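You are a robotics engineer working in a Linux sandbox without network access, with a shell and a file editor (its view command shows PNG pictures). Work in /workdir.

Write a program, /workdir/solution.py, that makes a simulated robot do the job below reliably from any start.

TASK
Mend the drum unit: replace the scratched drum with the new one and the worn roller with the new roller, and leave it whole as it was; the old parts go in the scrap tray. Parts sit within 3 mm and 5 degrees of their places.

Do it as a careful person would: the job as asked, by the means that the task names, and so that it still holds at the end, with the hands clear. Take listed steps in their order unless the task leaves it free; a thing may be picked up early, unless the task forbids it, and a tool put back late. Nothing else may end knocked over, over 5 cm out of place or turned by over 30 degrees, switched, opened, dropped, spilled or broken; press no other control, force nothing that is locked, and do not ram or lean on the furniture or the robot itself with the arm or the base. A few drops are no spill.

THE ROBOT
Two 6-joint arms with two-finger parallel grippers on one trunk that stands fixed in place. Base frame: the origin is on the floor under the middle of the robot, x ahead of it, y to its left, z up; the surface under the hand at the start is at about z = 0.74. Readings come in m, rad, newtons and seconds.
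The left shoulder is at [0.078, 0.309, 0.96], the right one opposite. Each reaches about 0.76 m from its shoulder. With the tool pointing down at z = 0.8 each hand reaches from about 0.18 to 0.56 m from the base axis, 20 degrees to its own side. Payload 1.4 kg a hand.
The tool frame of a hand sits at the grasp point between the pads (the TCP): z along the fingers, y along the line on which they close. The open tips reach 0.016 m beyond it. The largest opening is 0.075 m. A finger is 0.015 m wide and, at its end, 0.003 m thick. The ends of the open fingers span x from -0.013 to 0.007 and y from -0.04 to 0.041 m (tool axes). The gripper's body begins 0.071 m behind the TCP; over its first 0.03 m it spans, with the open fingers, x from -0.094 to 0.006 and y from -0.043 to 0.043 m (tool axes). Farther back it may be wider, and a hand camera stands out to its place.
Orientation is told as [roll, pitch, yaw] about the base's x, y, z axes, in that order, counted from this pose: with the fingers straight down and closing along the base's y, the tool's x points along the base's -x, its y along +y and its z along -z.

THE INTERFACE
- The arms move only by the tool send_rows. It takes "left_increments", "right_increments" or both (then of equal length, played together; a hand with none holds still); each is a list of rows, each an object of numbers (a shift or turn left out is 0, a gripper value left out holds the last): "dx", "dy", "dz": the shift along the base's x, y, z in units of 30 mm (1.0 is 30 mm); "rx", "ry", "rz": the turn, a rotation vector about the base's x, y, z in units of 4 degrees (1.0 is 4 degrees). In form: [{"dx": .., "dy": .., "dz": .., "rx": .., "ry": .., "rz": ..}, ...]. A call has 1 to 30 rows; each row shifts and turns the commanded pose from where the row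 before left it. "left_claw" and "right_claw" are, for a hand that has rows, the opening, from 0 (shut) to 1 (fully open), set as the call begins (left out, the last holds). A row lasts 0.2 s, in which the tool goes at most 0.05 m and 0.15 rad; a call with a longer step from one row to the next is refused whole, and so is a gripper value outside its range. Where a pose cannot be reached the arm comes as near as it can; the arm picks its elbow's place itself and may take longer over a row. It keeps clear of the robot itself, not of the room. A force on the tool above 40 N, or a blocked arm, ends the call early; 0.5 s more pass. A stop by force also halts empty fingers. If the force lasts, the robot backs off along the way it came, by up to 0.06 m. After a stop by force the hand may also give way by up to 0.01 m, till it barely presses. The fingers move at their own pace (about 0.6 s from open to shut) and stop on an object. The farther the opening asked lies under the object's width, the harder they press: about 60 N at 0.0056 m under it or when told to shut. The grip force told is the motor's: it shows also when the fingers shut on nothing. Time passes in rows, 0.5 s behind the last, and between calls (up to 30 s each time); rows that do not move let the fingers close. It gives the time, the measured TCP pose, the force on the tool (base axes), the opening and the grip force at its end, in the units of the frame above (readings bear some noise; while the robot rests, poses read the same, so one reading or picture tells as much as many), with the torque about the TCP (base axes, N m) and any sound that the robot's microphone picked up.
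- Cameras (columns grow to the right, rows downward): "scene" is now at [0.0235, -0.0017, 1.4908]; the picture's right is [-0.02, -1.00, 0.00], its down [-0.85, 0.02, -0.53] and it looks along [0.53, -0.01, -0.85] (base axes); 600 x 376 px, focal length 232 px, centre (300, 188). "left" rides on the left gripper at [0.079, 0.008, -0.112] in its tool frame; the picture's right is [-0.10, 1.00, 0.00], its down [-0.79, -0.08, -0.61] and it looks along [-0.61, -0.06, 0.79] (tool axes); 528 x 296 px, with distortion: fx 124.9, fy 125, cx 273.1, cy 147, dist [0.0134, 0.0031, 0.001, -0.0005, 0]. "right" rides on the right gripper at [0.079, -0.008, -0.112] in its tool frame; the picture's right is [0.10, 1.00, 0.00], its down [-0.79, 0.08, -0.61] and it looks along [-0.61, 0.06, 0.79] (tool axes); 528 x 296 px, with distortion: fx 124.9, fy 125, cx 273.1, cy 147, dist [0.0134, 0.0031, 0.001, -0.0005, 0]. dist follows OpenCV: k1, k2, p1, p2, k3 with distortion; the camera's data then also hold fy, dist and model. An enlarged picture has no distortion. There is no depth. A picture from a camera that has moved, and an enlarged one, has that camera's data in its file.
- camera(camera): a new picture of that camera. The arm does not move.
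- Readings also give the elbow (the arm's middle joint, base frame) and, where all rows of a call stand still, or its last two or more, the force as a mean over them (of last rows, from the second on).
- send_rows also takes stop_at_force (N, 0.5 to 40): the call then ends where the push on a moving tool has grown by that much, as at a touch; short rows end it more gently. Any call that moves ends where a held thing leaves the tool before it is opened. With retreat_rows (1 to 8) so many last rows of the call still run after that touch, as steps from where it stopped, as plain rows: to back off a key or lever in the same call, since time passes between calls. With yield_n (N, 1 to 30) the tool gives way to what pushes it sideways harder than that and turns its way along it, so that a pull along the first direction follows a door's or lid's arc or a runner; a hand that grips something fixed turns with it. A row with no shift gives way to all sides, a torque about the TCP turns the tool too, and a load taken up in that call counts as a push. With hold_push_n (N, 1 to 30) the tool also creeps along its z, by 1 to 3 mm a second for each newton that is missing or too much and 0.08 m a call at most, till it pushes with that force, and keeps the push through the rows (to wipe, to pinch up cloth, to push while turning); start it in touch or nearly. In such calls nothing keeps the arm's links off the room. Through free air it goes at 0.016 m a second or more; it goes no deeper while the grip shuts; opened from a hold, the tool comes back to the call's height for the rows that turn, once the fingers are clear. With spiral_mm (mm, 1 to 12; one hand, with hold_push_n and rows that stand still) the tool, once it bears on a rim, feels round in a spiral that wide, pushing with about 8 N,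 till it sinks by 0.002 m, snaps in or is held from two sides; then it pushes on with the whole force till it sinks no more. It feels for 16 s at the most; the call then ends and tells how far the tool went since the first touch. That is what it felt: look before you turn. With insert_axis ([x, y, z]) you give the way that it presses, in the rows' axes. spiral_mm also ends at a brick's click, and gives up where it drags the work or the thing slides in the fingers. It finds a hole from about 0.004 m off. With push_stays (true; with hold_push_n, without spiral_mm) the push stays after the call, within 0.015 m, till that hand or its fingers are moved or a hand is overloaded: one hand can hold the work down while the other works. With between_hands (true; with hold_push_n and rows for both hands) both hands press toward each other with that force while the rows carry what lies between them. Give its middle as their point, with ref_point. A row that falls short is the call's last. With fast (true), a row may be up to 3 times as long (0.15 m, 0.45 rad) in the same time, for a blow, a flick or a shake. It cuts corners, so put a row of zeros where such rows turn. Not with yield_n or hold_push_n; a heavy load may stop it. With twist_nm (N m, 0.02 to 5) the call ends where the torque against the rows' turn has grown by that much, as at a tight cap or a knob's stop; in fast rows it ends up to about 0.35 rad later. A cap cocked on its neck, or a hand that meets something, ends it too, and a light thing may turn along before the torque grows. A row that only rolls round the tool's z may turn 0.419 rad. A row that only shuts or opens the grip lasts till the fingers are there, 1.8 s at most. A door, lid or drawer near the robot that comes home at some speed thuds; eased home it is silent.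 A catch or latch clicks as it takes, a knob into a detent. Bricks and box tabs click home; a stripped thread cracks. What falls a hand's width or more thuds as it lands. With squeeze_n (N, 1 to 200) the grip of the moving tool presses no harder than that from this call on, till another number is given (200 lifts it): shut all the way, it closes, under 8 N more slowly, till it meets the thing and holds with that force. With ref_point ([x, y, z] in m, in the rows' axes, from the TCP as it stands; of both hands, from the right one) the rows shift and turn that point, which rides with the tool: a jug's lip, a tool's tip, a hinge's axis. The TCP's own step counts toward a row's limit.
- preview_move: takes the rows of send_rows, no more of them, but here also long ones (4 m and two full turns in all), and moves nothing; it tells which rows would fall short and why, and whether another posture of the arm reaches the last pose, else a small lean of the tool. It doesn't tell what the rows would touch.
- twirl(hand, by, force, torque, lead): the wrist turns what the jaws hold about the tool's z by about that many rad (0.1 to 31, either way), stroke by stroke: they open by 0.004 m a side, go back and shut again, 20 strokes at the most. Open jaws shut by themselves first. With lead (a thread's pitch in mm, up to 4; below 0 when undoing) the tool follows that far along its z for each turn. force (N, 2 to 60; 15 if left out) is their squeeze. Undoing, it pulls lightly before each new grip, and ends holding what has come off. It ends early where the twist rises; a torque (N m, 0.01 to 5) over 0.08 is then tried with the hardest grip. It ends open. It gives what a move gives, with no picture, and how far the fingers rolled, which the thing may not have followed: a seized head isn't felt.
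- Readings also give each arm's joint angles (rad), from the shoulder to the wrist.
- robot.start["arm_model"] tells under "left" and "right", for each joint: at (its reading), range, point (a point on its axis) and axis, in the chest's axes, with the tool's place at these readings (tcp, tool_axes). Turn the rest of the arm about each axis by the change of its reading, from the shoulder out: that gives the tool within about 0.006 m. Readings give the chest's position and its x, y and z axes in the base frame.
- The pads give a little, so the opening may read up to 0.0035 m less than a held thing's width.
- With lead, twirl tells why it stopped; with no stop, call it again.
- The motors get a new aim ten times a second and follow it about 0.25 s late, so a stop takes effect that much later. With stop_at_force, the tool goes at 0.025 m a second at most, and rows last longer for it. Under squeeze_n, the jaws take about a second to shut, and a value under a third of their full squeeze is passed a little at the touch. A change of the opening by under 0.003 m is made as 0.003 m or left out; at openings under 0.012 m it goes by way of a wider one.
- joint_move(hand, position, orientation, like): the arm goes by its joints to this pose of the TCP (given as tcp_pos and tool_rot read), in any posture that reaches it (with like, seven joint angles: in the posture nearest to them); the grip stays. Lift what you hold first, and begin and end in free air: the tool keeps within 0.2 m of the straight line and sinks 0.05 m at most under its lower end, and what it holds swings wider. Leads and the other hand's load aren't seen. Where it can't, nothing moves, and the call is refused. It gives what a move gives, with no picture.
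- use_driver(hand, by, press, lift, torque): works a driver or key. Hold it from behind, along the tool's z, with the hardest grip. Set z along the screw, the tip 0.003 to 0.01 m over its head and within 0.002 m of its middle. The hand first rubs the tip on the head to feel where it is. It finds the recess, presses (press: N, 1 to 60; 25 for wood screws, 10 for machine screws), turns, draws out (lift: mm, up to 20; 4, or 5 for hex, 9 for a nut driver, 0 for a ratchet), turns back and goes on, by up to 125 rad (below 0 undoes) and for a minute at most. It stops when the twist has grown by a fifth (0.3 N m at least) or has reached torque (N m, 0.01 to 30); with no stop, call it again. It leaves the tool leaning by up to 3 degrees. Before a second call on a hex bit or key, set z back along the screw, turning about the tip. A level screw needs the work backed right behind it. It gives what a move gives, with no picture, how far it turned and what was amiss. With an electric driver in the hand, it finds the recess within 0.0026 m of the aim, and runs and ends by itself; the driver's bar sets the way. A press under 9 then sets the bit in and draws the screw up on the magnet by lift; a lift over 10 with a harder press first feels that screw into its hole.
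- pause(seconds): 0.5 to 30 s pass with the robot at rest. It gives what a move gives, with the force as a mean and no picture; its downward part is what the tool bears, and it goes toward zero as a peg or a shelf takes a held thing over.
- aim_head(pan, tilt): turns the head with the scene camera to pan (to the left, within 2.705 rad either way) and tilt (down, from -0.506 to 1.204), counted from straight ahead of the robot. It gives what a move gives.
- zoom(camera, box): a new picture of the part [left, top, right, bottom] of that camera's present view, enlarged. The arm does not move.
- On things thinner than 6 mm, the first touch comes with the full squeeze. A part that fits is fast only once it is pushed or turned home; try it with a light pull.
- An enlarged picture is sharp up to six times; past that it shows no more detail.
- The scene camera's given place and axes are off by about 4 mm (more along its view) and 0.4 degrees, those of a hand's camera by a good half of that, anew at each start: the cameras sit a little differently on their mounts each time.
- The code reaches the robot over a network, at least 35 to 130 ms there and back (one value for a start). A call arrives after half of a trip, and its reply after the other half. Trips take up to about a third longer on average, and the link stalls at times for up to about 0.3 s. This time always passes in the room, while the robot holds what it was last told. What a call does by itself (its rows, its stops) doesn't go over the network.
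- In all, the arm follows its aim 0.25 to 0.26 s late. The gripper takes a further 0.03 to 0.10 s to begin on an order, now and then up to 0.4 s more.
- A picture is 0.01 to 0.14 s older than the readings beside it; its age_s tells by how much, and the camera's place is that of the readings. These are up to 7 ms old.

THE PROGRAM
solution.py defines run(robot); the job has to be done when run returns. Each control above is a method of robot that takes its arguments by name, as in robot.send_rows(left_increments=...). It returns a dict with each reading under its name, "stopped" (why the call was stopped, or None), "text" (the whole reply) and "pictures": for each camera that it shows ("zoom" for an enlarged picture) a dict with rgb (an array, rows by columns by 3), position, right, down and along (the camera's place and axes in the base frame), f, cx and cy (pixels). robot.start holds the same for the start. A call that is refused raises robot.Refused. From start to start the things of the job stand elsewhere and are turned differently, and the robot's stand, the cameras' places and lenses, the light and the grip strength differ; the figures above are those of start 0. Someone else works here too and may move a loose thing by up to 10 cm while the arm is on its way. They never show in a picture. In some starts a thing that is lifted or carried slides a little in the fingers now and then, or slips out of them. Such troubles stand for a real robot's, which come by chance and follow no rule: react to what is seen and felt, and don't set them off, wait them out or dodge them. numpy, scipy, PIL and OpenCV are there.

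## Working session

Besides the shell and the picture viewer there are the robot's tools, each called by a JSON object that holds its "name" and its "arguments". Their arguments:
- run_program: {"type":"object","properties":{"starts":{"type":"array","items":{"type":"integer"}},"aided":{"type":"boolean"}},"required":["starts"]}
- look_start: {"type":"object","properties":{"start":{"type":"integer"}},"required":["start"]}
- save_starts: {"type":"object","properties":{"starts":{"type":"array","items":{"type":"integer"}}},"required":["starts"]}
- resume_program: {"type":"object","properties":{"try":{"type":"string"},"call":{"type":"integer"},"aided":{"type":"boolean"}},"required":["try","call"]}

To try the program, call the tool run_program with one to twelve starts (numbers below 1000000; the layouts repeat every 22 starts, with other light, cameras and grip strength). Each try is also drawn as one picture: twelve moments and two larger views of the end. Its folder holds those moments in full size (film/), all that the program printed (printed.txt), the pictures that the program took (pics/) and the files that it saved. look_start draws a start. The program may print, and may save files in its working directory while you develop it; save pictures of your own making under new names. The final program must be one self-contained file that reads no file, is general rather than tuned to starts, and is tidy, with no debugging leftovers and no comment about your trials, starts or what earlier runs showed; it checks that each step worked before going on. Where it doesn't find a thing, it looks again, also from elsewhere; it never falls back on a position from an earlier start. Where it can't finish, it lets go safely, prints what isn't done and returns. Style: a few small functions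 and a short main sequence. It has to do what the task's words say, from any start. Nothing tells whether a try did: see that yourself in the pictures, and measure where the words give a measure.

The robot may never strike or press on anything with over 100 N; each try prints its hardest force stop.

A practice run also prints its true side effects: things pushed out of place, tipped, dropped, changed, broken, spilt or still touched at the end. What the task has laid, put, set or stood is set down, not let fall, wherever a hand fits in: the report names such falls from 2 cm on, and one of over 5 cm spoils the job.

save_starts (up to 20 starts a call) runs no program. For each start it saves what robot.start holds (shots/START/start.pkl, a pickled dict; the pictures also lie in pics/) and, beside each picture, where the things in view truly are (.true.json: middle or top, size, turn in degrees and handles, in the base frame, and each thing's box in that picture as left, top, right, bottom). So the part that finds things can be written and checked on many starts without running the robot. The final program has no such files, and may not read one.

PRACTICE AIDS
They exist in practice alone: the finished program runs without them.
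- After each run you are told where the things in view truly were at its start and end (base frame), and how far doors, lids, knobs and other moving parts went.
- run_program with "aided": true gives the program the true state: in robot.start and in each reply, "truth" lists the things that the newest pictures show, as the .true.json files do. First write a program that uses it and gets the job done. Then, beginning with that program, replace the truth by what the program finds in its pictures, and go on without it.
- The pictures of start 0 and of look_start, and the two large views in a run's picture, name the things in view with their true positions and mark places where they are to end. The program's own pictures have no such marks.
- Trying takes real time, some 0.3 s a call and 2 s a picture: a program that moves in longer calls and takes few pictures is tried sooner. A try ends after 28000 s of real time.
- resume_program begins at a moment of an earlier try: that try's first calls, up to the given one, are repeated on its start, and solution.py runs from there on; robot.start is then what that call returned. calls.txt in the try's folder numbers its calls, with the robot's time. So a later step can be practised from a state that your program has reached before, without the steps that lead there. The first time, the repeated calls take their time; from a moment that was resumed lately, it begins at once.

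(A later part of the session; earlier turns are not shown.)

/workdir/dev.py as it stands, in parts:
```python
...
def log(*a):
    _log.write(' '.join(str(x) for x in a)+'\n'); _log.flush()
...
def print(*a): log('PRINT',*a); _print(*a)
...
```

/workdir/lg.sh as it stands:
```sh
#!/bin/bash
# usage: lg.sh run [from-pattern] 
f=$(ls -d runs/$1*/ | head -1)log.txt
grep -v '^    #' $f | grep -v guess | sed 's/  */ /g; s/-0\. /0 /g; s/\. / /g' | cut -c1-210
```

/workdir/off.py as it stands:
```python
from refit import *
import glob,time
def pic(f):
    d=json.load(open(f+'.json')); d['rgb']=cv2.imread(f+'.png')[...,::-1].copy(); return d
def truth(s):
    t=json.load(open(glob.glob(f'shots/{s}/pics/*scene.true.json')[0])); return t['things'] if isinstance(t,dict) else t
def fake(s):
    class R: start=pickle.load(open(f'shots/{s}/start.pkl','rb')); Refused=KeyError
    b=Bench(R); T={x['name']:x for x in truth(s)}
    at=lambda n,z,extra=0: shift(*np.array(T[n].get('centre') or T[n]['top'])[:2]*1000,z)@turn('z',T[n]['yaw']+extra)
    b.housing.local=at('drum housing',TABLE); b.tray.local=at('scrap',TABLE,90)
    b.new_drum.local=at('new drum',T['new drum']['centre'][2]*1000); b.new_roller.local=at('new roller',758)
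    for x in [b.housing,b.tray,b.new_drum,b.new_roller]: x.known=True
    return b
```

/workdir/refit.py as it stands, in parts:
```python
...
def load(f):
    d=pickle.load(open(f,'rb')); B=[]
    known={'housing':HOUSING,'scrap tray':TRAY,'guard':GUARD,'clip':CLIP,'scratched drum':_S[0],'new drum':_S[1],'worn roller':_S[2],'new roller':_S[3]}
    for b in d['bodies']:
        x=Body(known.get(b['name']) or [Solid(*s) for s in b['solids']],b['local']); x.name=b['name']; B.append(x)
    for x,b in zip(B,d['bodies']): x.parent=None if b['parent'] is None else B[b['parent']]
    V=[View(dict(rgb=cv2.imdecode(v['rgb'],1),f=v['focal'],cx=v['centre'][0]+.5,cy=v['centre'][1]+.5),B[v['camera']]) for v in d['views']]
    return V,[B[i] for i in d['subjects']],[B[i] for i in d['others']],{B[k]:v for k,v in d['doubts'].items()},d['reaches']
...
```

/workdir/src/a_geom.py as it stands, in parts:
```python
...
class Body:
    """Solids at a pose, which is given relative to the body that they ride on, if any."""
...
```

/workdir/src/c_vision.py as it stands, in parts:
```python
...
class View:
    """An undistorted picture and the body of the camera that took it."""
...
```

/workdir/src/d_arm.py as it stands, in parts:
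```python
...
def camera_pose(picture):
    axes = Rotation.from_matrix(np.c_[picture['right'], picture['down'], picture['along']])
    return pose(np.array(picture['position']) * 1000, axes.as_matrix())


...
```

{"name": "run_program", "arguments": {"starts": [45,47,48,49,50,51,52,53,54,55], "aided": true}}

```text
start 45: the program ran to its end; ended at 1449 s after 826 calls; force stops 0; side effects: none; picture: runs/043_start45/film.png
truly, at the start (base frame, m): drum housing middle [0.428, 0.124, 0.77], turned -69.0 degrees; new roller middle [0.523, 0.342, 0.758], turned -8.0 degrees; new drum middle [0.53, 0.386, 0.764], turned -8.0 degrees; drum guard middle [0.424, 0.122, 0.796], turned -69.0 degrees; bearing clip middle [0.364, 0.237, 0.802], turned -69.0 degrees; bearing clip middle [0.456, -0.002, 0.802], turned -69.0 degrees; scratched drum middle [0.41, 0.117, 0.784], turned -69.0 degrees; scrap top [0.555, -0.113, 0.744], turned -90.0 degrees; memory carton middle [0.275, 0.34, 0.748], turned -98.0 degrees; scrap tray middle [0.555, -0.113, 0.756], turned -90.0 degrees; roller rest middle [0.527, 0.366, 0.752], turned -8.0 degrees; memory card middle [0.435, 0.512, 0.761], turned -90.0 degrees; push pin middle [0.512, 0.455, 0.766], turned 90.0 degrees; memory card middle [0.47, 0.512, 0.761], turned -90.0 degrees; push pin middle [0.512, 0.493, 0.766], turned 90.0 degrees; push pin middle [0.512, 0.531, 0.766], turned 90.0 degrees
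truly, at the end (base frame, m): drum housing middle [0.428, 0.125, 0.77], turned -69.0 degrees; new roller middle [0.41, 0.119, 0.766], turned -69.0 degrees; new drum middle [0.411, 0.118, 0.784], turned -69.0 degrees; drum guard middle [0.424, 0.123, 0.796], turned -69.0 degrees; bearing clip middle [0.364, 0.238, 0.802], turned -69.0 degrees; bearing clip middle [0.456, -0.001, 0.802], turned -68.0 degrees; scratched drum middle [0.562, -0.129, 0.756], turned 180.0 degrees; worn roller middle [0.559, -0.083, 0.75], turned 180.0 degrees; scrap top [0.558, -0.113, 0.744], turned -90.0 degrees; memory carton middle [0.275, 0.34, 0.748], turned -98.0 degrees; memory card middle [0.435, 0.512, 0.761], turned -90.0 degrees; memory card middle [0.47, 0.512, 0.761], turned -90.0 degrees; push pin middle [0.512, 0.455, 0.766], turned 90.0 degrees; push pin middle [0.512, 0.493, 0.766], turned 90.0 degrees; push pin middle [0.512, 0.531, 0.766], turned 90.0 degrees; push pin middle [0.512, 0.569, 0.766], turned 90.0 degrees
clip: the clip slipped out
clip: the clip slipped out
scratched drum: the scratched drum slipped out
scratched drum: the scratched drum is lost from sight
scratched drum: the scratched drum is not where it was
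new roller: the new roller slipped out
The drum unit is mended.

start 47: the program ran to its end; ended at 923 s after 645 calls; force stops 0; side effects: none; picture: runs/043_start47/film.png
truly, at the start (base frame, m): drum housing middle [0.435, -0.067, 0.77], turned -98.0 degrees; new roller middle [0.523, 0.141, 0.758], turned 1.0 degrees; new drum middle [0.523, 0.186, 0.764], turned 1.0 degrees; drum guard middle [0.431, -0.066, 0.796], turned -98.0 degrees; bearing clip middle [0.435, 0.062, 0.802], turned -98.0 degrees; bearing clip middle [0.399, -0.191, 0.802], turned -98.0 degrees; scratched drum middle [0.417, -0.064, 0.784], turned -98.0 degrees; scrap top [0.555, -0.313, 0.744], turned -90.0 degrees; memory carton middle [0.275, 0.14, 0.748], turned -98.0 degrees; memory card middle [0.435, 0.312, 0.761], turned -90.0 degrees; roller rest middle [0.523, 0.166, 0.752], turned 1.0 degrees; push pin middle [0.512, 0.255, 0.766], turned 90.0 degrees; memory card middle [0.47, 0.312, 0.761], turned -90.0 degrees; push pin middle [0.512, 0.293, 0.766], turned 90.0 degrees; push pin middle [0.512, 0.331, 0.766], turned 90.0 degrees; cooler holder middle [0.53, 0.312, 0.749], turned -90.0 degrees
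truly, at the end (base frame, m): drum housing middle [0.436, -0.067, 0.77], turned -98.0 degrees; new roller middle [0.417, -0.064, 0.766], turned -98.0 degrees; new drum middle [0.417, -0.065, 0.784], turned -98.0 degrees; drum guard middle [0.431, -0.067, 0.796], turned -98.0 degrees; bearing clip middle [0.435, 0.062, 0.802], turned 82.0 degrees; bearing clip middle [0.399, -0.191, 0.802], turned 82.0 degrees; scratched drum middle [0.557, -0.333, 0.756], turned 180.0 degrees; worn roller middle [0.556, -0.282, 0.75], turned -180.0 degrees; scrap top [0.555, -0.313, 0.744], turned -90.0 degrees; memory card middle [0.435, 0.312, 0.761], turned -90.0 degrees; memory card middle [0.47, 0.312, 0.761], turned -90.0 degrees; push pin middle [0.512, 0.369, 0.766], turned 90.0 degrees; push pin middle [0.512, 0.331, 0.766], turned 90.0 degrees; push pin middle [0.512, 0.293, 0.766], turned 90.0 degrees; memory carton middle [0.275, 0.14, 0.748], turned -98.0 degrees; push pin middle [0.512, 0.255, 0.766], turned 90.0 degrees
worn roller: the worn roller slipped out
new drum: the new drum slipped out
guard: the guard slipped out
The drum unit is mended.

start 48: the program ran to its end; ended at 439 s after 181 calls; force stops 0; side effects: none; picture: runs/043_start48/film.png
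truly, at the start (base frame, m): drum housing middle [0.494, 0.051, 0.77], turned -52.0 degrees; new roller middle [0.589, 0.274, 0.758], turned -16.0 degrees; new drum middle [0.601, 0.318, 0.764], turned -16.0 degrees; drum guard middle [0.49, 0.048, 0.796], turned -52.0 degrees; bearing clip middle [0.4, 0.141, 0.802], turned -52.0 degrees; bearing clip middle [0.557, -0.062, 0.802], turned -52.0 degrees; scratched drum middle [0.478, 0.039, 0.784], turned -52.0 degrees; scrap top [0.605, -0.163, 0.744], turned -90.0 degrees; memory carton middle [0.325, 0.29, 0.748], turned -98.0 degrees; memory card middle [0.485, 0.462, 0.761], turned -90.0 degrees; push pin middle [0.562, 0.405, 0.766], turned 90.0 degrees; roller rest middle [0.596, 0.298, 0.752], turned -16.0 degrees; memory card middle [0.52, 0.462, 0.761], turned -90.0 degrees; push pin middle [0.562, 0.443, 0.766], turned 90.0 degrees; push pin middle [0.562, 0.481, 0.766], turned 90.0 degrees; cooler holder middle [0.58, 0.462, 0.749], turned -90.0 degrees
truly, at the end (base frame, m): drum housing middle [0.492, 0.05, 0.77], turned -53.0 degrees; new roller middle [0.589, 0.274, 0.758], turned -16.0 degrees; new drum middle [0.601, 0.318, 0.764], turned -16.0 degrees; drum guard middle [0.397, -0.004, 0.761], turned -59.0 degrees; bearing clip middle [0.401, 0.141, 0.802], turned -53.0 degrees; bearing clip middle [0.522, -0.087, 0.752], turned 18.0 degrees; scratched drum middle [0.477, 0.038, 0.784], turned -53.0 degrees; worn roller middle [0.477, 0.038, 0.766], turned -53.0 degrees; scrap top [0.605, -0.163, 0.744], turned -90.0 degrees; memory carton middle [0.325, 0.29, 0.748], turned -98.0 degrees; memory card middle [0.485, 0.462, 0.761], turned -90.0 degrees; memory card middle [0.52, 0.462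, 0.761], turned -90.0 degrees; push pin middle [0.562, 0.405, 0.766], turned 90.0 degrees; push pin middle [0.562, 0.443, 0.766], turned 90.0 degrees; push pin middle [0.562, 0.481, 0.766], turned 90.0 degrees; push pin middle [0.562, 0.519, 0.766], turned 90.0 degrees
guard: the guard slipped out
clip: the clip slipped out
clip: no way to move the clip is found
clip: no way to move the clip is found
clip: no way to move the clip is found
Not done: the guard is not fitted; the clip is not fitted; the clip is not fitted; the scratched drum is not in the scrap tray; the worn roller is not in the scrap tray; the new roller is not fitted; the new drum is not fitted.

start 49: the simulator could not run this start; take another

start 50: the program ran to its end; ended at 1440 s after 759 calls; force stops 0; side effects: none; picture: runs/043_start50/film.png
truly, at the start (base frame, m): drum housing middle [0.381, 0.008, 0.77], turned -125.0 degrees; new roller middle [0.528, 0.195, 0.758], turned -3.0 degrees; new drum middle [0.551, 0.281, 0.752], turned -178.0 degrees; drum guard middle [0.377, 0.011, 0.796], turned -125.0 degrees; bearing clip middle [0.438, 0.124, 0.802], turned -125.0 degrees; bearing clip middle [0.293, -0.086, 0.802], turned -125.0 degrees; scratched drum middle [0.365, 0.019, 0.784], turned -125.0 degrees; scrap top [0.555, -0.213, 0.744], turned -90.0 degrees; memory carton middle [0.275, 0.24, 0.748], turned -98.0 degrees; scrap tray middle [0.555, -0.213, 0.756], turned -90.0 degrees; roller rest middle [0.529, 0.22, 0.752], turned -3.0 degrees; push pin middle [0.512, 0.355, 0.766], turned 90.0 degrees; memory card middle [0.435, 0.412, 0.761], turned -90.0 degrees; memory card middle [0.47, 0.412, 0.761], turned -90.0 degrees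; push pin middle [0.512, 0.393, 0.766], turned 90.0 degrees; push pin middle [0.512, 0.431, 0.766], turned 90.0 degrees
truly, at the end (base frame, m): drum housing middle [0.379, 0.006, 0.77], turned -124.0 degrees; new roller middle [0.364, 0.017, 0.766], turned -124.0 degrees; new drum middle [0.364, 0.017, 0.784], turned 56.0 degrees; drum guard middle [0.375, 0.008, 0.796], turned -124.0 degrees; bearing clip middle [0.435, 0.123, 0.802], turned 55.0 degrees; bearing clip middle [0.292, -0.09, 0.802], turned -124.0 degrees; scratched drum middle [0.561, -0.234, 0.756], turned -180.0 degrees; worn roller middle [0.557, -0.184, 0.75], turned -179.0 degrees; scrap top [0.557, -0.214, 0.744], turned -90.0 degrees; memory card middle [0.435, 0.412, 0.761], turned -90.0 degrees; memory carton middle [0.275, 0.24, 0.748], turned -98.0 degrees; memory card middle [0.47, 0.412, 0.761], turned -90.0 degrees; push pin middle [0.512, 0.431, 0.766], turned 90.0 degrees; push pin middle [0.512, 0.393, 0.766], turned 90.0 degrees; push pin middle [0.512, 0.469, 0.766], turned 90.0 degrees; push pin middle [0.512, 0.355, 0.766], turned 90.0 degrees
clip: the clip slipped out
clip: the clip slipped out
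worn roller: the worn roller slipped out
clip: the clip is lost from sight
clip: the clip is lost from sight
clip: the clip is lost from sight
The drum unit is mended.

start 51: the program ran to its end; ended at 1260 s after 821 calls; force stops 0; side effects: none; picture: runs/043_start51/film.png
truly, at the start (base frame, m): drum housing middle [0.458, -0.035, 0.77], turned -81.0 degrees; new roller middle [0.573, 0.165, 0.758], turned 2.0 degrees; new drum middle [0.572, 0.209, 0.764], turned 2.0 degrees; drum guard middle [0.453, -0.036, 0.796], turned -81.0 degrees; bearing clip middle [0.418, 0.088, 0.802], turned -81.0 degrees; bearing clip middle [0.46, -0.165, 0.802], turned -81.0 degrees; scratched drum middle [0.439, -0.038, 0.784], turned -81.0 degrees; scrap top [0.555, -0.263, 0.744], turned -90.0 degrees; memory card middle [0.435, 0.362, 0.761], turned -90.0 degrees; scrap tray middle [0.555, -0.263, 0.756], turned -90.0 degrees; memory card middle [0.47, 0.362, 0.761], turned -90.0 degrees; push pin middle [0.512, 0.419, 0.766], turned 90.0 degrees; push pin middle [0.512, 0.381, 0.766], turned 90.0 degrees; push pin middle [0.512, 0.343, 0.766], turned 90.0 degrees; memory carton middle [0.275, 0.19, 0.748], turned -98.0 degrees; push pin middle [0.512, 0.305, 0.766], turned 90.0 degrees
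truly, at the end (base frame, m): drum housing middle [0.457, -0.034, 0.77], turned -81.0 degrees; new roller middle [0.438, -0.036, 0.766], turned -82.0 degrees; new drum middle [0.438, -0.037, 0.784], turned -81.0 degrees; drum guard middle [0.453, -0.035, 0.796], turned -81.0 degrees; bearing clip middle [0.42, 0.089, 0.802], turned 99.0 degrees; bearing clip middle [0.457, -0.164, 0.802], turned -82.0 degrees; scratched drum middle [0.559, -0.282, 0.756], turned 180.0 degrees; worn roller middle [0.557, -0.234, 0.75], turned -180.0 degrees; scrap top [0.555, -0.263, 0.744], turned -90.0 degrees; memory card middle [0.435, 0.362, 0.761], turned -90.0 degrees; memory card middle [0.47, 0.362, 0.761], turned -90.0 degrees; memory carton middle [0.275, 0.19, 0.748], turned -98.0 degrees; push pin middle [0.512, 0.419, 0.766], turned 90.0 degrees; push pin middle [0.512, 0.381, 0.766], turned 90.0 degrees; push pin middle [0.512, 0.343, 0.766], turned 90.0 degrees; push pin middle [0.512, 0.305, 0.766], turned 90.0 degrees
scratched drum: the scratched drum slipped out
worn roller: the worn roller slipped out
new roller: the new roller slipped out
guard: the guard slipped out
The drum unit is mended.

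start 52: the program ran to its end; ended at 1996 s after 1008 calls; force stops 0; side effects: none; picture: runs/043_start52/film.png
truly, at the start (base frame, m): drum housing middle [0.494, -0.075, 0.77], turned -60.0 degrees; new roller middle [0.601, 0.134, 0.758], turned -6.0 degrees; new drum middle [0.606, 0.178, 0.764], turned -6.0 degrees; drum guard middle [0.49, -0.077, 0.796], turned -60.0 degrees; bearing clip middle [0.413, 0.026, 0.802], turned -60.0 degrees; bearing clip middle [0.543, -0.195, 0.802], turned -60.0 degrees; scratched drum middle [0.478, -0.084, 0.784], turned -60.0 degrees; scrap top [0.655, -0.313, 0.744], turned -90.0 degrees; memory carton middle [0.375, 0.14, 0.748], turned -98.0 degrees; roller rest middle [0.604, 0.159, 0.752], turned -6.0 degrees; memory card middle [0.535, 0.312, 0.761], turned -90.0 degrees; push pin middle [0.612, 0.255, 0.766], turned 90.0 degrees; memory card middle [0.57, 0.312, 0.761], turned -90.0 degrees
truly, at the end (base frame, m): drum housing middle [0.494, -0.074, 0.77], turned -60.0 degrees; new roller middle [0.477, -0.085, 0.766], turned -60.0 degrees; new drum middle [0.478, -0.085, 0.784], turned -60.0 degrees; drum guard middle [0.49, -0.077, 0.796], turned -60.0 degrees; bearing clip middle [0.413, 0.027, 0.802], turned 120.0 degrees; bearing clip middle [0.542, -0.195, 0.802], turned 121.0 degrees; scratched drum middle [0.67, -0.288, 0.756], turned 0.0 degrees; worn roller middle [0.66, -0.335, 0.75], turned 0.0 degrees; scrap top [0.657, -0.313, 0.744], turned -90.0 degrees; memory card middle [0.535, 0.312, 0.761], turned -90.0 degrees; memory carton middle [0.375, 0.14, 0.748], turned -98.0 degrees; memory card middle [0.57, 0.312, 0.761], turned -90.0 degrees; push pin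 middle [0.612, 0.369, 0.766], turned 90.0 degrees; push pin middle [0.612, 0.331, 0.766], turned 90.0 degrees; push pin middle [0.612, 0.293, 0.766], turned 90.0 degrees; push pin middle [0.612, 0.255, 0.766], turned 90.0 degrees
clip: the clip slipped out
new roller: the new roller slipped out
new drum: the new drum slipped out
solution.py:986: UserWarning: Gimbal lock detected. Setting third angle to zero since it is not possible to uniquely determine all angles.
  sightings.append(self.best_sighting(thing, arm, spot, attitudes)[0])
solution.py:868: UserWarning: Gimbal lock detected. Setting third angle to zero since it is not possible to uniquely determine all angles.
  match = fit(views, subjects, self.others(subjects), doubts, reaches)[subjects[0]]
clip: the clip is lost from sight
solution.py:1003: UserWarning: Gimbal lock detected. Setting third angle to zero since it is not possible to uniquely determine all angles.
  best, view = self.best_sighting(part, None, self.spot(part), [(0, 0, 0)])
clip: the clip is not where it was
The drum unit is mended.

start 53: the program ran to its end; ended at 1237 s after 741 calls; force stops 0; side effects: none; picture: runs/043_start53/film.png
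truly, at the start (base frame, m): drum housing middle [0.403, -0.024, 0.77], turned -78.0 degrees; new roller middle [0.544, 0.189, 0.758], turned 1.0 degrees; new drum middle [0.542, 0.234, 0.764], turned 1.0 degrees; drum guard middle [0.399, -0.025, 0.796], turned -78.0 degrees; bearing clip middle [0.358, 0.097, 0.802], turned -78.0 degrees; bearing clip middle [0.411, -0.153, 0.802], turned -78.0 degrees; scratched drum middle [0.385, -0.028, 0.784], turned -78.0 degrees; scrap top [0.555, -0.263, 0.744], turned -90.0 degrees; memory carton middle [0.275, 0.19, 0.748], turned -98.0 degrees; roller rest middle [0.543, 0.214, 0.752], turned 1.0 degrees; push pin middle [0.512, 0.305, 0.766], turned 90.0 degrees; memory card middle [0.435, 0.362, 0.761], turned -90.0 degrees; scrap tray middle [0.555, -0.263, 0.756], turned -90.0 degrees; memory card middle [0.47, 0.362, 0.761], turned -90.0 degrees; push pin middle [0.512, 0.343, 0.766], turned 90.0 degrees; push pin middle [0.512, 0.381, 0.766], turned 90.0 degrees
truly, at the end (base frame, m): drum housing middle [0.4, -0.024, 0.77], turned -78.0 degrees; new roller middle [0.382, -0.029, 0.766], turned -79.0 degrees; new drum middle [0.382, -0.029, 0.784], turned -78.0 degrees; drum guard middle [0.396, -0.025, 0.796], turned -78.0 degrees; bearing clip middle [0.356, 0.097, 0.802], turned -79.0 degrees; bearing clip middle [0.407, -0.153, 0.802], turned 101.0 degrees; scratched drum middle [0.559, -0.294, 0.756], turned -180.0 degrees; worn roller middle [0.555, -0.235, 0.75], turned -179.0 degrees; scrap top [0.556, -0.265, 0.744], turned -89.0 degrees; memory card middle [0.435, 0.362, 0.761], turned -90.0 degrees; memory card middle [0.47, 0.362, 0.761], turned -90.0 degrees; memory carton middle [0.274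, 0.19, 0.748], turned -97.0 degrees; push pin middle [0.512, 0.419, 0.766], turned 90.0 degrees; push pin middle [0.512, 0.381, 0.766], turned 90.0 degrees; push pin middle [0.512, 0.343, 0.766], turned 90.0 degrees; push pin middle [0.512, 0.305, 0.766], turned 90.0 degrees
scratched drum: the scratched drum slipped out
worn roller: the worn roller slipped out
worn roller: no way to move the worn roller is found
worn roller: the worn roller is lost from sight
guard: the guard slipped out
The drum unit is mended.

start 54: the program did not end by itself; ended at 607 s after 403 calls; force stops 3, the hardest at 54 N; side effects: wj old roller was dropped, not set down; picture: runs/043_start54/film.png
truly, at the start (base frame, m): drum housing middle [0.472, 0.044, 0.77], turned -40.0 degrees; new roller middle [0.546, 0.241, 0.758], turned -5.0 degrees; new drum middle [0.55, 0.286, 0.764], turned -5.0 degrees; drum guard middle [0.469, 0.041, 0.796], turned -40.0 degrees; bearing clip middle [0.362, 0.113, 0.802], turned -40.0 degrees; bearing clip middle [0.557, -0.053, 0.802], turned -40.0 degrees; scratched drum middle [0.46, 0.03, 0.784], turned -40.0 degrees; scrap top [0.536, -0.173, 0.744], turned 79.0 degrees; memory carton middle [0.275, 0.24, 0.748], turned -98.0 degrees; push pin middle [0.512, 0.355, 0.766], turned 90.0 degrees; memory card middle [0.435, 0.412, 0.761], turned -90.0 degrees; memory card middle [0.47, 0.412, 0.761], turned -90.0 degrees; roller rest middle [0.549, 0.266, 0.752], turned -5.0 degrees; push pin middle [0.512, 0.393, 0.766], turned 90.0 degrees; push pin middle [0.512, 0.431, 0.766], turned 90.0 degrees; cooler holder middle [0.53, 0.412, 0.749], turned -90.0 degrees
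truly, at the end (base frame, m): drum housing middle [0.471, 0.042, 0.77], turned -41.0 degrees; new roller middle [0.546, 0.241, 0.758], turned -5.0 degrees; new drum middle [0.55, 0.286, 0.764], turned -5.0 degrees; drum guard middle [0.311, -0.115, 0.761], turned -101.0 degrees; bearing clip middle [0.524, 0.171, 0.752], turned -57.0 degrees; bearing clip middle [0.409, -0.077, 0.747], turned -27.0 degrees; scratched drum middle [0.542, -0.146, 0.756], turned -10.0 degrees; worn roller middle [0.508, -0.058, 0.746], turned -33.0 degrees; scrap top [0.536, -0.173, 0.744], turned 79.0 degrees; push pin middle [0.512, 0.469, 0.766], turned 90.0 degrees; push pin middle [0.512, 0.431, 0.766], turned 90.0 degrees; memory card middle [0.435, 0.412, 0.761], turned -90.0 degrees; memory card middle [0.471, 0.412, 0.761], turned -90.0 degrees; push pin middle [0.512, 0.393, 0.766], turned 90.0 degrees; cooler holder middle [0.53, 0.412, 0.749], turned -90.0 degrees; push pin middle [0.512, 0.355, 0.766], turned 90.0 degrees
worn roller: the worn roller slipped out
worn roller: the arm was held up

start 55: the program ran to its end; ended at 1817 s after 910 calls; force stops 0; side effects: none; picture: runs/043_start55/film.png
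truly, at the start (base frame, m): drum housing middle [0.397, 0.138, 0.77], turned -141.0 degrees; new roller middle [0.503, 0.297, 0.758], turned 5.0 degrees; new drum middle [0.499, 0.342, 0.764], turned 5.0 degrees; drum guard middle [0.394, 0.142, 0.796], turned -141.0 degrees; bearing clip middle [0.485, 0.233, 0.802], turned -141.0 degrees; bearing clip middle [0.285, 0.073, 0.802], turned -141.0 degrees; scratched drum middle [0.385, 0.153, 0.784], turned -141.0 degrees; scrap top [0.555, -0.113, 0.744], turned -90.0 degrees; memory carton middle [0.275, 0.34, 0.748], turned -98.0 degrees; roller rest middle [0.501, 0.322, 0.752], turned 5.0 degrees; scrap tray middle [0.555, -0.113, 0.756], turned -90.0 degrees; memory card middle [0.435, 0.512, 0.761], turned -90.0 degrees; push pin middle [0.512, 0.455, 0.766], turned 90.0 degrees; memory card middle [0.47, 0.512, 0.761], turned -90.0 degrees; push pin middle [0.512, 0.493, 0.766], turned 90.0 degrees; push pin middle [0.512, 0.531, 0.766], turned 90.0 degrees
truly, at the end (base frame, m): drum housing middle [0.391, 0.132, 0.77], turned -141.0 degrees; new roller middle [0.379, 0.146, 0.766], turned 39.0 degrees; new drum middle [0.38, 0.147, 0.784], turned 39.0 degrees; drum guard middle [0.566, 0.09, 0.757], turned -144.0 degrees; bearing clip middle [0.478, 0.227, 0.802], turned 39.0 degrees; bearing clip middle [0.279, 0.066, 0.802], turned 39.0 degrees; scratched drum middle [0.556, -0.136, 0.756], turned -179.0 degrees; worn roller middle [0.558, -0.083, 0.75], turned 180.0 degrees; scrap top [0.558, -0.112, 0.744], turned -90.0 degrees; memory carton middle [0.275, 0.34, 0.748], turned -98.0 degrees; memory card middle [0.435, 0.512, 0.761], turned -90.0 degrees; memory card middle [0.47, 0.512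, 0.761], turned -90.0 degrees; push pin middle [0.512, 0.455, 0.766], turned 90.0 degrees; push pin middle [0.512, 0.493, 0.766], turned 90.0 degrees; push pin middle [0.512, 0.531, 0.766], turned 90.0 degrees; roller rest middle [0.504, 0.317, 0.752], turned 5.0 degrees
clip: the clip slipped out
clip: the clip slipped out
solution.py:868: UserWarning: Gimbal lock detected. Setting third angle to zero since it is not possible to uniquely determine all angles.
  match = fit(views, subjects, self.others(subjects), doubts, reaches)[subjects[0]]
solution.py:1003: UserWarning: Gimbal lock detected. Setting third angle to zero since it is not possible to uniquely determine all angles.
  best, view = self.best_sighting(part, None, self.spot(part), [(0, 0, 0)])
solution.py:986: UserWarning: Gimbal lock detected. Setting third angle to zero since it is not possible to uniquely determine all angles.
  sightings.append(self.best_sighting(thing, arm, spot, attitudes)[0])
guard: the guard slipped out
guard: no way to move the guard is found
guard: no way to move the guard is found
guard: no way to move the guard is found
Not done: the guard is not fitted.
```

```bash
cd /workdir; ./lg.sh 043_start54 | grep -A70 'DROP worn' | cut -c1-190; tail -25 runs/043_start54/log.txt | cut -c1-300; tail -5 runs/043_start54/calls.txt | cut -c1-300; cat runs/043_start54/printed.txt
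```

```text
DROP worn roller [513.9 -75.3 843 5 -1.1 -27.4]
PRINT worn roller: the worn roller slipped out
 f298 #294 v1 H85 | H[-0.7 -0.8 0 0 0 0.5] | at [477.9 40.7 740 -40.6] H-true[7.1 -1.1 0 0.4]
 f299 #295 v1 H90 | H[-0.1 -0.1 0 0 0 0] | at [477.8 40.8 740 -40.6] H-true[6.9 -1 0 0.4]
 f300 #296 v1 tray91 | tray[0 0 0 0 0 0] | at [542.6 -174.8 740 169]
 f301 #297 v1 wr5 | wr[-0.1 -0.3 -0.2 0 0.2 -0.4] | at [465.1 26.2 765.8 -41] wr-true[-42.9 84.2 19.8 -8]
 search worn roller None #298 [[538, -195, -11], [481, 26, 147], [434, 57, 153], [534, -35, 123], [392, 78, 159], [515, 55, 144], [480, 41, 111], [528, 15, 171], [559, -23, 99], [506, -112, 
 truth [('worn roller', [0.508, -0.058, 0.746], -33.0, 28)]
 s010 worn roller [ 538 -195 -11.] ev -22 m 0.03 [ 513.8 -218.9 746.2 0 0 -10.6] h 0 err [ 5.8 -160.9 0.2 22.4] 4s
 s011 worn roller [481 26 147.] ev 11 m 0.46 [490.4 48.7 757.9 0 0 139.9] h 12 err [-17.6 106.7 11.9 -7.1] 3s
 s012 worn roller [434 57 153.] ev -1 m 0.27 [469.7 70 746 0 0 142.5] h 0 err [-38.3 128 0 -4.5] 3s
 s013 worn roller [534 -35 123.] ev -4 m 0.30 [526.5 -43.2 746.1 0 0 135.2] h 0 err [ 18.5 14.8 0.1 -11.8] 3s
 s014 worn roller [392 78 159.] ev -12 m 0.08 [421.7 94.2 757.9 0 0 155.1] h 12 err [-86.3 152.2 11.9 8.1] 2s
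 s015 worn roller [515 55 144.] ev 2 m 0.28 [492.4 72.7 746 0 0 133.3] h 0 err [-15.6 130.7 0 -13.7] 2s
 s016 worn roller [480 41 111.] ev -4 m 0.28 [467.8 25.5 746 0 0 123.1] h 0 err [-40.2 83.5 0 -23.9] 2s
 s017 worn roller [528 15 171.] ev -7 m 0.22 [521.9 -2.5 757.5 0 0 178.5] h 12 err [13.9 55.5 11.5 31.5] 2s
 s018 worn roller [559 -23 99.] ev -11 m 0.06 [541.8 -54.3 746 0 0 101.4] h 0 err [33.8 3.7 0 44.4] 2s
 s019 worn roller [ 506 -112 174.] ev 10 m 0.42 [ 497.3 -105.7 759.2 0 0 167.9] h 13 err [-10.7 -47.7 13.2 20.9] 3s
 s020 worn roller [525 521 0.] ev 38 m 0.32 [526.7 517.4 755.6 0 0 -0.1] h 10 err None 3s
 s021 worn roller [498 28 165.] ev -6 m 0.17 [482.3 59.4 746.2 0 0 151.2] h 0 err [-25.7 117.4 0.2 4.2] 3s
 s022 worn roller [483 95 153.] ev 3 m 0.45 [480.8 85.5 746 0 0 141.1] h 0 err [-27.2 143.5 0 -5.9] 3s
 s023 worn roller [ 538 -195 -11.] ev -2 m 0.31 askew [ 521.6 -160.1 774.5 0 14 -18.8] h 0 err [ 13.6 -102.1 28.5 14.2] 23s
 s024 worn roller [481 26 147.] ev 25 m 0.65 askew [501.8 35.3 762 0 -5.9 142 ] h 5 err [-6.2 93.3 16 -5 ] 19s
 s025 worn roller [434 57 153.] ev 16 m 0.50 askew [437.1 68.6 798.2 0 -10.9 144.8] h 31 err [-70.9 126.6 52.2 -2.2] 22s
 s026 worn roller [534 -35 123.] ev 5 m 0.39 askew [519.2 -37.9 758 0 6.2 132.7] h 0 err [ 11.2 20.1 12 -14.3] 24s
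 s027 worn roller [392 78 159.] ev -0 m 0.14 askew [404.6 42.3 772.1 0 -12.9 145.6] h 0 err [-103.4 100.3 26.1 -1.4] 16s
 s028 worn roller [515 55 144.] ev 27 m 0.40 askew [463.5 45 810.7 0 -11.5 144.6] h 42 err [-44.5 103 64.7 -2.4] 14s
 s029 worn roller [480 41 111.] ev -4 m 0.30 askew [497.4 65.1 769.2 0 11.6 123.3] h 0 err [-10.6 123.1 23.2 -23.7] 17s
 s030 worn roller [528 15 171.] ev 0 m 0.35 askew [516.9 -4 771.6 0 -12.7 174 ] h 0 err [ 8.9 54 25.6 27 ] 19s
 s031 worn roller [559 -23 99.] ev -5 m 0.24 askew [557 -27.3 767.6 0 11 111.4] h 0 err [ 49 30.7 21.6 -35.6] 17s
 s032 worn roller [ 506 -112 174.] ev 40 m 0.64 askew [ 495.5 -102.8 774.2 0 -11.6 168.7] h 5 err [-12.5 -44.8 28.2 21.7] 19s
 s033 worn roller [525 521 0.] ev 58 m 0.56 askew [498.4 504.6 773.9 0 11.9 8.4] h 4 err None 19s
 s034 worn roller [498 28 165.] ev 7 m 0.39 askew [494.3 47.7 797.8 0 -12.2 154.2] h 27 err [-13.7 105.7 51.8 7.2] 11s
 s035 worn roller [483 95 153.] ev 18 m 0.47 askew [458.7 71.4 773.5 0 -0.9 140.7] h 26 err [-49.3 129.4 27.5 -6.3] 17s
 f718 #325 v1 wr54 | wr[0.4 -0.2 0.4 0 0.1 -0.1] | at [498.8 504.4 774.2 8.4]
 f719 #325 v1 wr45 | wr[-0.5 0.8 1.1 0 0 -0.2] | at [506.7 503.8 775.1 8.3]
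 f720 #325 v1 wr55 | wr[-1.6 0.6 1.3 0 -0.1 -0.2] | at [505.7 503.5 775.5 8.2]
look_round worn roller #325
 f721 #329 v1 H96 | H[0.2 0 0 0 0 0] | at [477.9 40.7 740 -40.6] H-true[7.1 -1.1 0 0.4]
 f722 #329 v2 H90 | hand[-2.8 -3.2 -1.3 0 0.9 -0.3] H[0 0 0 0 0 0] | at [477.9 40.7 740 -40.6] H-true[7.1 -1.1 0 0.4]
 search worn roller left #330 [[510, 508, 8], [482, 426, 141], [564, 305, 174], [507, 472, 174], [514, 403, 39]]
 truth []
 s036 worn roller [510 508 8.] ev 41 m 0.55 [508 485.4 757.8 0 0 -0.3] h 12 err None 27s
 s037 worn roller [482 426 141.] ev 14 m 0.41 [497.4 418.2 761.5 0 0 138 ] h 16 err None 2s
 s038 worn roller [564 305 174.] ev 28 m 0.35 [582.5 300 758.2 0 0 175.3] h 12 err [ 74.5 358 12.2 28.3] 2s
 s039 worn roller [507 472 174.] ev 46 m 0.64 [ 507.9 490.5 757.1 0 0 -179.2] h 11 err None 2s
 s040 worn roller [514 403 39.] ev 16 m 0.45 [535.2 407.7 746 0 0 37.4] h 0 err None 2s
 s041 worn roller [510 508 8.] ev 39 m 0.59 askew [508.3 489.5 758.9 0 -2.2 0.5] h 9 err None 17s
 s042 worn roller [482 426 141.] ev 23 m 0.47 askew [453.1 425.6 799 0 -12.8 134.2] h 27 err None 22s
 s043 worn roller [564 305 174.] ev 31 m 0.64 askew [ 585.5 306.1 750.2 0 -0.4 -178.1] h 3 err [ 77.5 364.1 4.2 34.9] 14s
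 s044 worn roller [507 472 174.] ev 42 m 0.61 askew [ 509.1 484.9 752.1 0 3.1 -179.9] h 0 err None 14s
 s045 worn roller [514 403 39.] ev 21 m 0.45 askew [534.3 406.6 757.4 0 -5.8 41.1] h 0 err None 12s
 f883 #341 v1 wr53 | wr[0 0.7 1.8 0 0 -0.4] | at [507.9 489.8 758.9 -179.5]
 f884 #341 v1 wr32 | wr[0 0 1 0 0.1 0] | at [508 484.9 758 177.8]
 f885 #341 v1 wr50 | wr[0.1 -0.5 0.2 0 0.1 1.7] | at [507.9 485.4 757.3 179.6]
 f886 #342 v1 wr56 | wr[0.3 -0.2 -1.8 0 0 0] | at [508.9 485.1 750.2 -179.9]
 f887 #342 v1 wr39 | wr[0.5 0.2 -0.6 0 0 0.3] | at [508.6 484.7 751.5 176.3]
 f888 #342 v1 wr38 | wr[0.5 0.3 -0.6 0 0 0.3] | at [508.6 484.6 751.4 176.4]
 f889 #345 v1 wr28 | wr[1 -0.1 0.9 0 0.1 -0.1] | at [507.9 485.2 751.1 180]
 f890 #345 v1 wr33 | wr[0.3 1.8 3.7 0 0.2 0.4] | at [505.6 472.1 753.9 179.4]
 f891 #345 v1 wr36 | wr[-0.4 1 3 0 0.1 0.4] | at [506.4 472.9 753.2 179.4]
stopovers worn roller #346
take left worn roller #346
 f892 #349 v1 wr56 | wr[0.8 -0.7 -1.5 0 -1.2 -0.2] hand[0 0 -0.4 0 0 0] | at [509.8 484.4 748.8 -0.1]
 f893 #349 v1 wr51 | wr[-0.5 -1.2 0 0 -2.6 -0.7] hand[0 0.1 0 0 0 0] | at [530.9 492.3 750.2 4.3]
 f894 #349 v1 wr51 | wr[-0.4 -1.2 -0.3 0 -2.9 -0.8] hand[0 0.1 -0.1 0 0 0] | at [531 492.3 749.9 4.2]
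 f895 #352 v2 wr12 | wr[-0.4 -1.5 -0.4 0 -2.4 0] hand[0 0.1 -0.1 0 0 0] | at [509.4 483 748.4 -0.1]
 f896 #352 v2 wr63 | wr[-0.5 -1.5 -0.8 -0.1 1 -1] hand[-0.1 0.1 -0.2 0 0 0] | at [526.2 482.9 748 -0.1]
 f897 #352 v2 wr64 | wr[-0.3 -1.5 1.3 -0.1 -3.3 -1] hand[0 0.1 0.3 0 0 0] | at [526.2 482.9 750 -0.1]
 f898 #355 v2 wr49 | wr[1.9 0.4 0.7 0 -3.5 0] hand[0.1 0 0.2 0 0 0] | at [528 483.3 751 -0.1]
 f899 #355 v2 wr64 | wr[-1.3 0.4 1.5 0 1 -0.1] hand[0 0 0.3 0 0 0] | at [530.4 483.4 751.3 -0.1]
   s055 worn roller [ 506. -112.  174.] ev 13 m 0.46  [ 498.1 -105.8  758.9   -0.     0.   168. ] h 13 err [ -9.9 -47.8  12.9  21. ] 2s
   s056 worn roller [494.  31. 165.] ev -4 m 0.12  [484.3  62.2 746.3   0.   -0.  152.2] h 0 err [-23.7 120.2   0.3   5.2] 2s
   s057 worn roller [525. 521.   0.] ev 45 m 0.54  [529.6 523.8 746.    0.   -0.   -0.1] h 0 err None 2s
   s058 worn roller [518. -29. 162.] ev 46 m 0.61  [508.3 -58.5 758.5   0.    0.  149.7] h 13 err [ 0.3 -0.5 12.5  2.7] 2s
   s059 worn roller [531. 483.  -0.] ev 16 m 0.43 askew [538.  494.7 769.9   0.   12.  -12.6] h 0 err None 10s
   s060 worn roller [433. 535. 141.] ev 14 m 0.42 askew [443.7 501.4 774.5  -0.   -4.3 127. ] h 20 err None 13s
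   s061 worn roller [586. 358.  27.] ev 30 m 0.57 askew [554.8 337.4 761.7  -0.    5.9  37.1] h 4 err None 18s
   s062 worn roller [647. 391.  30.] ev 22 m 0.48 askew [650.1 412.  762.5  -0.   -5.4  40. ] h 6 err None 13s
   s063 worn roller [537. 368.  36.] ev 29 m 0.52 askew [536.9 349.7 761.7  -0.    6.2  26.9] h 4 err None 12s
   s064 worn roller [517.  54. 144.] ev 33 m 0.71 askew [498.2  38.1 766.6  -0.  -10.5 144.1] h 0 err [-9.8 96.1 20.6 -2.9] 15s
   s065 worn roller [480.  41. 111.] ev -2 m 0.27 askew [499.5  64.7 773.6  -0.   13.6 122.3] h 0 err [ -8.5 122.7  27.6 -24.7] 12s
   s066 worn roller [524.  15. 171.] ev 3 m 0.36 askew [487.2  -3.3 784.8  -0.  -14.6 175.3] h 9 err [-20.8  54.7  38.8  28.3] 12s
   s067 worn roller [557. -21.  99.] ev -4 m 0.27 askew [544.6 -17.4 775.   -0.   14.2 109. ] h 0 err [ 36.6  40.6  29.  -38. ] 10s
   s068 worn roller [ 506. -112.  174.] ev 43 m 0.67 askew [ 495.5 -102.9  774.1   -0.   -11.5  168.7] h 5 err [-12.5 -44.9  28.1  21.7] 11s
   s069 worn roller [494.  31. 165.] ev 7 m 0.38 askew [501.9  51.9 774.1  -0.  -12.1 153. ] h 4 err [ -6.1 109.9  28.1   6. ] 14s
   s070 worn roller [525. 521.   0.] ev 60 m 0.66 askew [488.8 487.6 798.4  -0.   13.2   9.8] h 26 err None 11s
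   s071 worn roller [518. -29. 162.] ev 54 m 0.73 askew [489.3 -57.5 786.2  -0.   -5.4 149.4] h 30 err [-18.7   0.5  40.2   2.4] 11s
  f1330 #398 v1 wr53 | wr[0.2 -0.4 0.3 0.1 0 -0.5] | at [489.2 487.3 798.6 9.3]
  f1331 #398 v1 wr58 | wr[0.5 0.8 0 -0.1 0 0.5] | at [483.6 487.6 798.3 9.3]
  f1332 #398 v1 wr59 | wr[0.6 0.9 -0.1 -0.1 0 0.5] | at [483.8 487.6 798.1 9.3]
look_round worn roller #398
    #399 l t 605.6 p [452.9 466.4 889.1] [  0.3 -10.3  26.8] F [-6.3 -1.8 -0.7] g 75.1 0 ['stops so far: 3, the hardest at 54 N']
    #400 l t 606.4 p [453.9 465.1 889.5] [  0.7 -10.5  27.1] F [ 0.6  1.1 -0.1] g 75.1 0 ['stops so far: 3, the hardest at 54 N']
  f1333 #402 v1 H96 | H[0.2 0.1 0 0 0 0] | at [478 40.7 740 -40.6] H-true[7.1 -1.1 0 0.4]
  f1334 #402 v2 H96 | hand[0 0 0 0 0 0] H[0 0 0 0 0 0] | at [478 40.7 740 -40.6] H-true[7.1 -1.1 0 0.4]
399 605.6 s send_rows
400 606.4 s send_rows
401 606.4 s zoom
402 606.5 s zoom
403 607.2 s zoom
worn roller: the worn roller slipped out
worn roller: the arm was held up
```

View /workdir/runs/043_start54/film.png

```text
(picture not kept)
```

```bash
cd /workdir && free -m; cat /sys/fs/cgroup/memory.max /sys/fs/cgroup/memory.peak /sys/fs/cgroup/memory.events 2>/dev/null; dmesg 2>/dev/null | tail -5; ls -la --time-style=full-iso runs/043_start54/ | grep -v ' [fs][0-9]' | tail -22; ls runs/043_start54/pics | tail -4; for s in 45 47 48 50 51 52 53 55; do ls -la --time-style=full-iso runs/043_start$s/log.txt runs/043_start$s/over_5.jpg | awk '{print $7,$9}' | tr '\n' ' '; echo; done; df -h /workdir | tail -1; du -sh runs
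```

```text
               total        used        free      shared  buff/cache   available
Mem:            3984         407        2782          13        1061        3576
Swap:              0           0           0
-rw-r--r--   1 agent agent    7690 1970-01-01 00:00:00.000000000 +0000 calls.txt
drwxr-xr-x   2 agent agent    4096 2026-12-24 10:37:27.285780693 +0000 film
-rw-r--r--   1 agent agent 1651595 1970-01-01 00:00:00.000000000 +0000 film.png
-rw-r--r--   1 agent agent   43638 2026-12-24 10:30:15.141764898 +0000 log.txt
-rw-r--r--   1 agent agent   74420 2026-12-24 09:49:23.688988855 +0000 over_11.jpg
-rw-r--r--   1 agent agent   74342 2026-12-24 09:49:28.261063973 +0000 over_14.jpg
-rw-r--r--   1 agent agent   75936 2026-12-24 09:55:06.911611488 +0000 over_163.jpg
-rw-r--r--   1 agent agent   75934 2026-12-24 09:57:48.141625758 +0000 over_229.jpg
-rw-r--r--   1 agent agent   74341 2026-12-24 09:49:52.315270869 +0000 over_27.jpg
-rw-r--r--   1 agent agent   76044 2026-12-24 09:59:22.406761679 +0000 over_271.jpg
-rw-r--r--   1 agent agent   76142 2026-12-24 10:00:04.460022012 +0000 over_298.jpg
-rw-r--r--   1 agent agent   74256 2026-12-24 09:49:58.978787452 +0000 over_31.jpg
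-rw-r--r--   1 agent agent   62251 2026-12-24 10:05:04.096163983 +0000 over_330.jpg
-rw-r--r--   1 agent agent   76004 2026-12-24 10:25:36.761259740 +0000 over_346.jpg
-rw-r--r--   1 agent agent   76056 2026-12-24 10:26:40.358582199 +0000 over_371.jpg
-rw-r--r--   1 agent agent   61739 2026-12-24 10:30:17.497165347 +0000 over_403.jpg
-rw-r--r--   1 agent agent   74325 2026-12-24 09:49:13.300046025 +0000 over_5.jpg
-rw-r--r--   1 agent agent   74228 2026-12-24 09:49:18.794609267 +0000 over_8.jpg
-rw-r--r--   1 agent agent   75723 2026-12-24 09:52:53.179791759 +0000 over_94.jpg
drwxr-xr-x   2 agent agent   20480 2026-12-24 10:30:17.464013039 +0000 pics
-rw-r--r--   1 agent agent      74 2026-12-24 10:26:23.313756425 +0000 printed.txt
-rw-r--r--   1 agent agent   87127 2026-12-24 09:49:02.098455492 +0000 solution.py
451_zoom.json
451_zoom.png
452_zoom.json
452_zoom.png
11:07:35.768283306 runs/043_start45/log.txt 09:49:44.426405379 runs/043_start45/over_5.jpg 
10:40:45.421787934 runs/043_start47/log.txt 09:49:16.415170559 runs/043_start47/over_5.jpg 
10:43:26.137793808 runs/043_start48/log.txt 09:48:39.763935383 runs/043_start48/over_5.jpg 
11:04:52.283791060 runs/043_start50/log.txt 09:49:45.651018216 runs/043_start50/over_5.jpg 
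10:58:47.715583240 runs/043_start51/log.txt 09:48:37.728124635 runs/043_start51/over_5.jpg 
11:16:05.088577758 runs/043_start52/log.txt 09:49:14.401886969 runs/043_start52/over_5.jpg 
10:57:25.066095556 runs/043_start53/log.txt 09:49:16.375463851 runs/043_start53/over_5.jpg 
11:16:23.573866082 runs/043_start55/log.txt 09:48:40.255766984 runs/043_start55/over_5.jpg 
/dev/vda        252G   13G   69G  16% /
11G	runs
```

View /workdir/runs/043_start54/over_298.jpg

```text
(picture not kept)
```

```bash
cd /workdir && cat sighttest.py | head -30; cat > chg.py <<'E'
from off import *
import sys,re
def overs(run):
    """overview pictures by call number"""
    out={}
    for f in glob.glob(run+'/over_*.jpg'):
        n=int(re.findall(r'over_(\d+)',f)[0]); im=cv2.imread(f).astype(float)
        if im.shape[0]!=376: continue
        out[n]=im
    Z=[f[:-4] for f in sorted(glob.glob(run+'/pics/*_zoom.png'))]; f0=pic(Z[0])['f']
    P=[pic(z) for z in Z if abs(json.load(open(z+'.json'))['f']-f0)<6]; P=[p for p in P if p['rgb'].shape[0]==376]
    return {n:min(P,key=lambda p:abs(p['rgb'][...,::-1]-im).mean()) for n,im in sorted(out.items())}
if __name__=='__main__':
    O=overs(sys.argv[1]); print(list(O)); a,b,c=map(int,sys.argv[2:5]); cam=Body([],camera_pose(O[a]))
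    V={n:View(O[n],cam) for n in (a,b,c)}
    ims=[np.clip(abs(np.log((V[c].image+15)/(V[k].image+15))).max(-1)*800,0,255) for k in (a,b)]
    g=lambda v:cv2.GaussianBlur(v.image,(0,0),1.0)
    ims+=[np.clip(128+np.log((g(V[c]).mean(-1)+15)/(g(V[k]).mean(-1)+15))*600,0,255) for k in (a,b)]
    cv2.imwrite('t.png',np.vstack([np.hstack(ims[:2]),np.hstack(ims[2:])]).astype(np.uint8))
E
python3 chg.py runs/043_start54 27 271 298
```

```text
import sys,re
from off import *
cases=[]
for f in sorted(glob.glob('runs/03[3-9]*/log.txt')):
    T=open(f).read().split('bring')[0]; Z=[]
    for name in sys.argv[1:]:
        S=[(float(m[2]),[float(x) for x in m[1].split()]) for m in re.finditer(r's\d+ '+name+r' \[([^]]*)\] ev -?\d+ m ([\d.]+)',T)]
        if not S: continue
        Z=Z or [pic(p[:-4]) for p in sorted(glob.glob(f[:-7]+'pics/0[0-2]?_zoom.png'))]
        spot=max(S)[1]
        P=min(Z,key=lambda P:norm(View(P,None).pixels(carry(inv(camera_pose(P)),(*spot[:2],755)))-(300,188))+1e3*(P['f']<600))
        cases.append((f[5:16],name,P,spot))
b=fake(0); rng=np.random.default_rng(0)
for name in sys.argv[1:]:
    thing=next(t for t in (b.housing,b.tray,*b.parts) if t.name==name); out=[]; t0=time.time()
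    for t in (b.housing,b.tray,b.new_drum,b.new_roller): t.known=False
    for p in b.parts[:-2]: p.known=thing is b.housing
    for a in b.arms: a.bodies=lambda:[]
    for d,n,P,spot in cases:
        if n!=name: continue
        b.scene=Body([],camera_pose(P)); view=View(P,b.scene); b.view_of=lambda *a:view; r=[]
        for j in range(4):
            s,_=b.best_sighting(thing,None,np.array(spot)+(j>0)*rng.normal(size=3)*(4,4,2),b.attitudes(thing)[0]); r.append((s.match,s.weight))
        out.append(r)
        if min(x[0] for x in r)<0.72: print(d,name,np.round(r,2).tolist(),flush=True)
    out=np.array(out); print(name,out.shape,'mean',out.mean((0,1)),'bad',(out[...,0]<0.72).mean(),'%.0fs'%(time.time()-t0))
[5, 8, 11, 14, 27, 31, 94, 163, 229, 271, 298, 346, 371]
```

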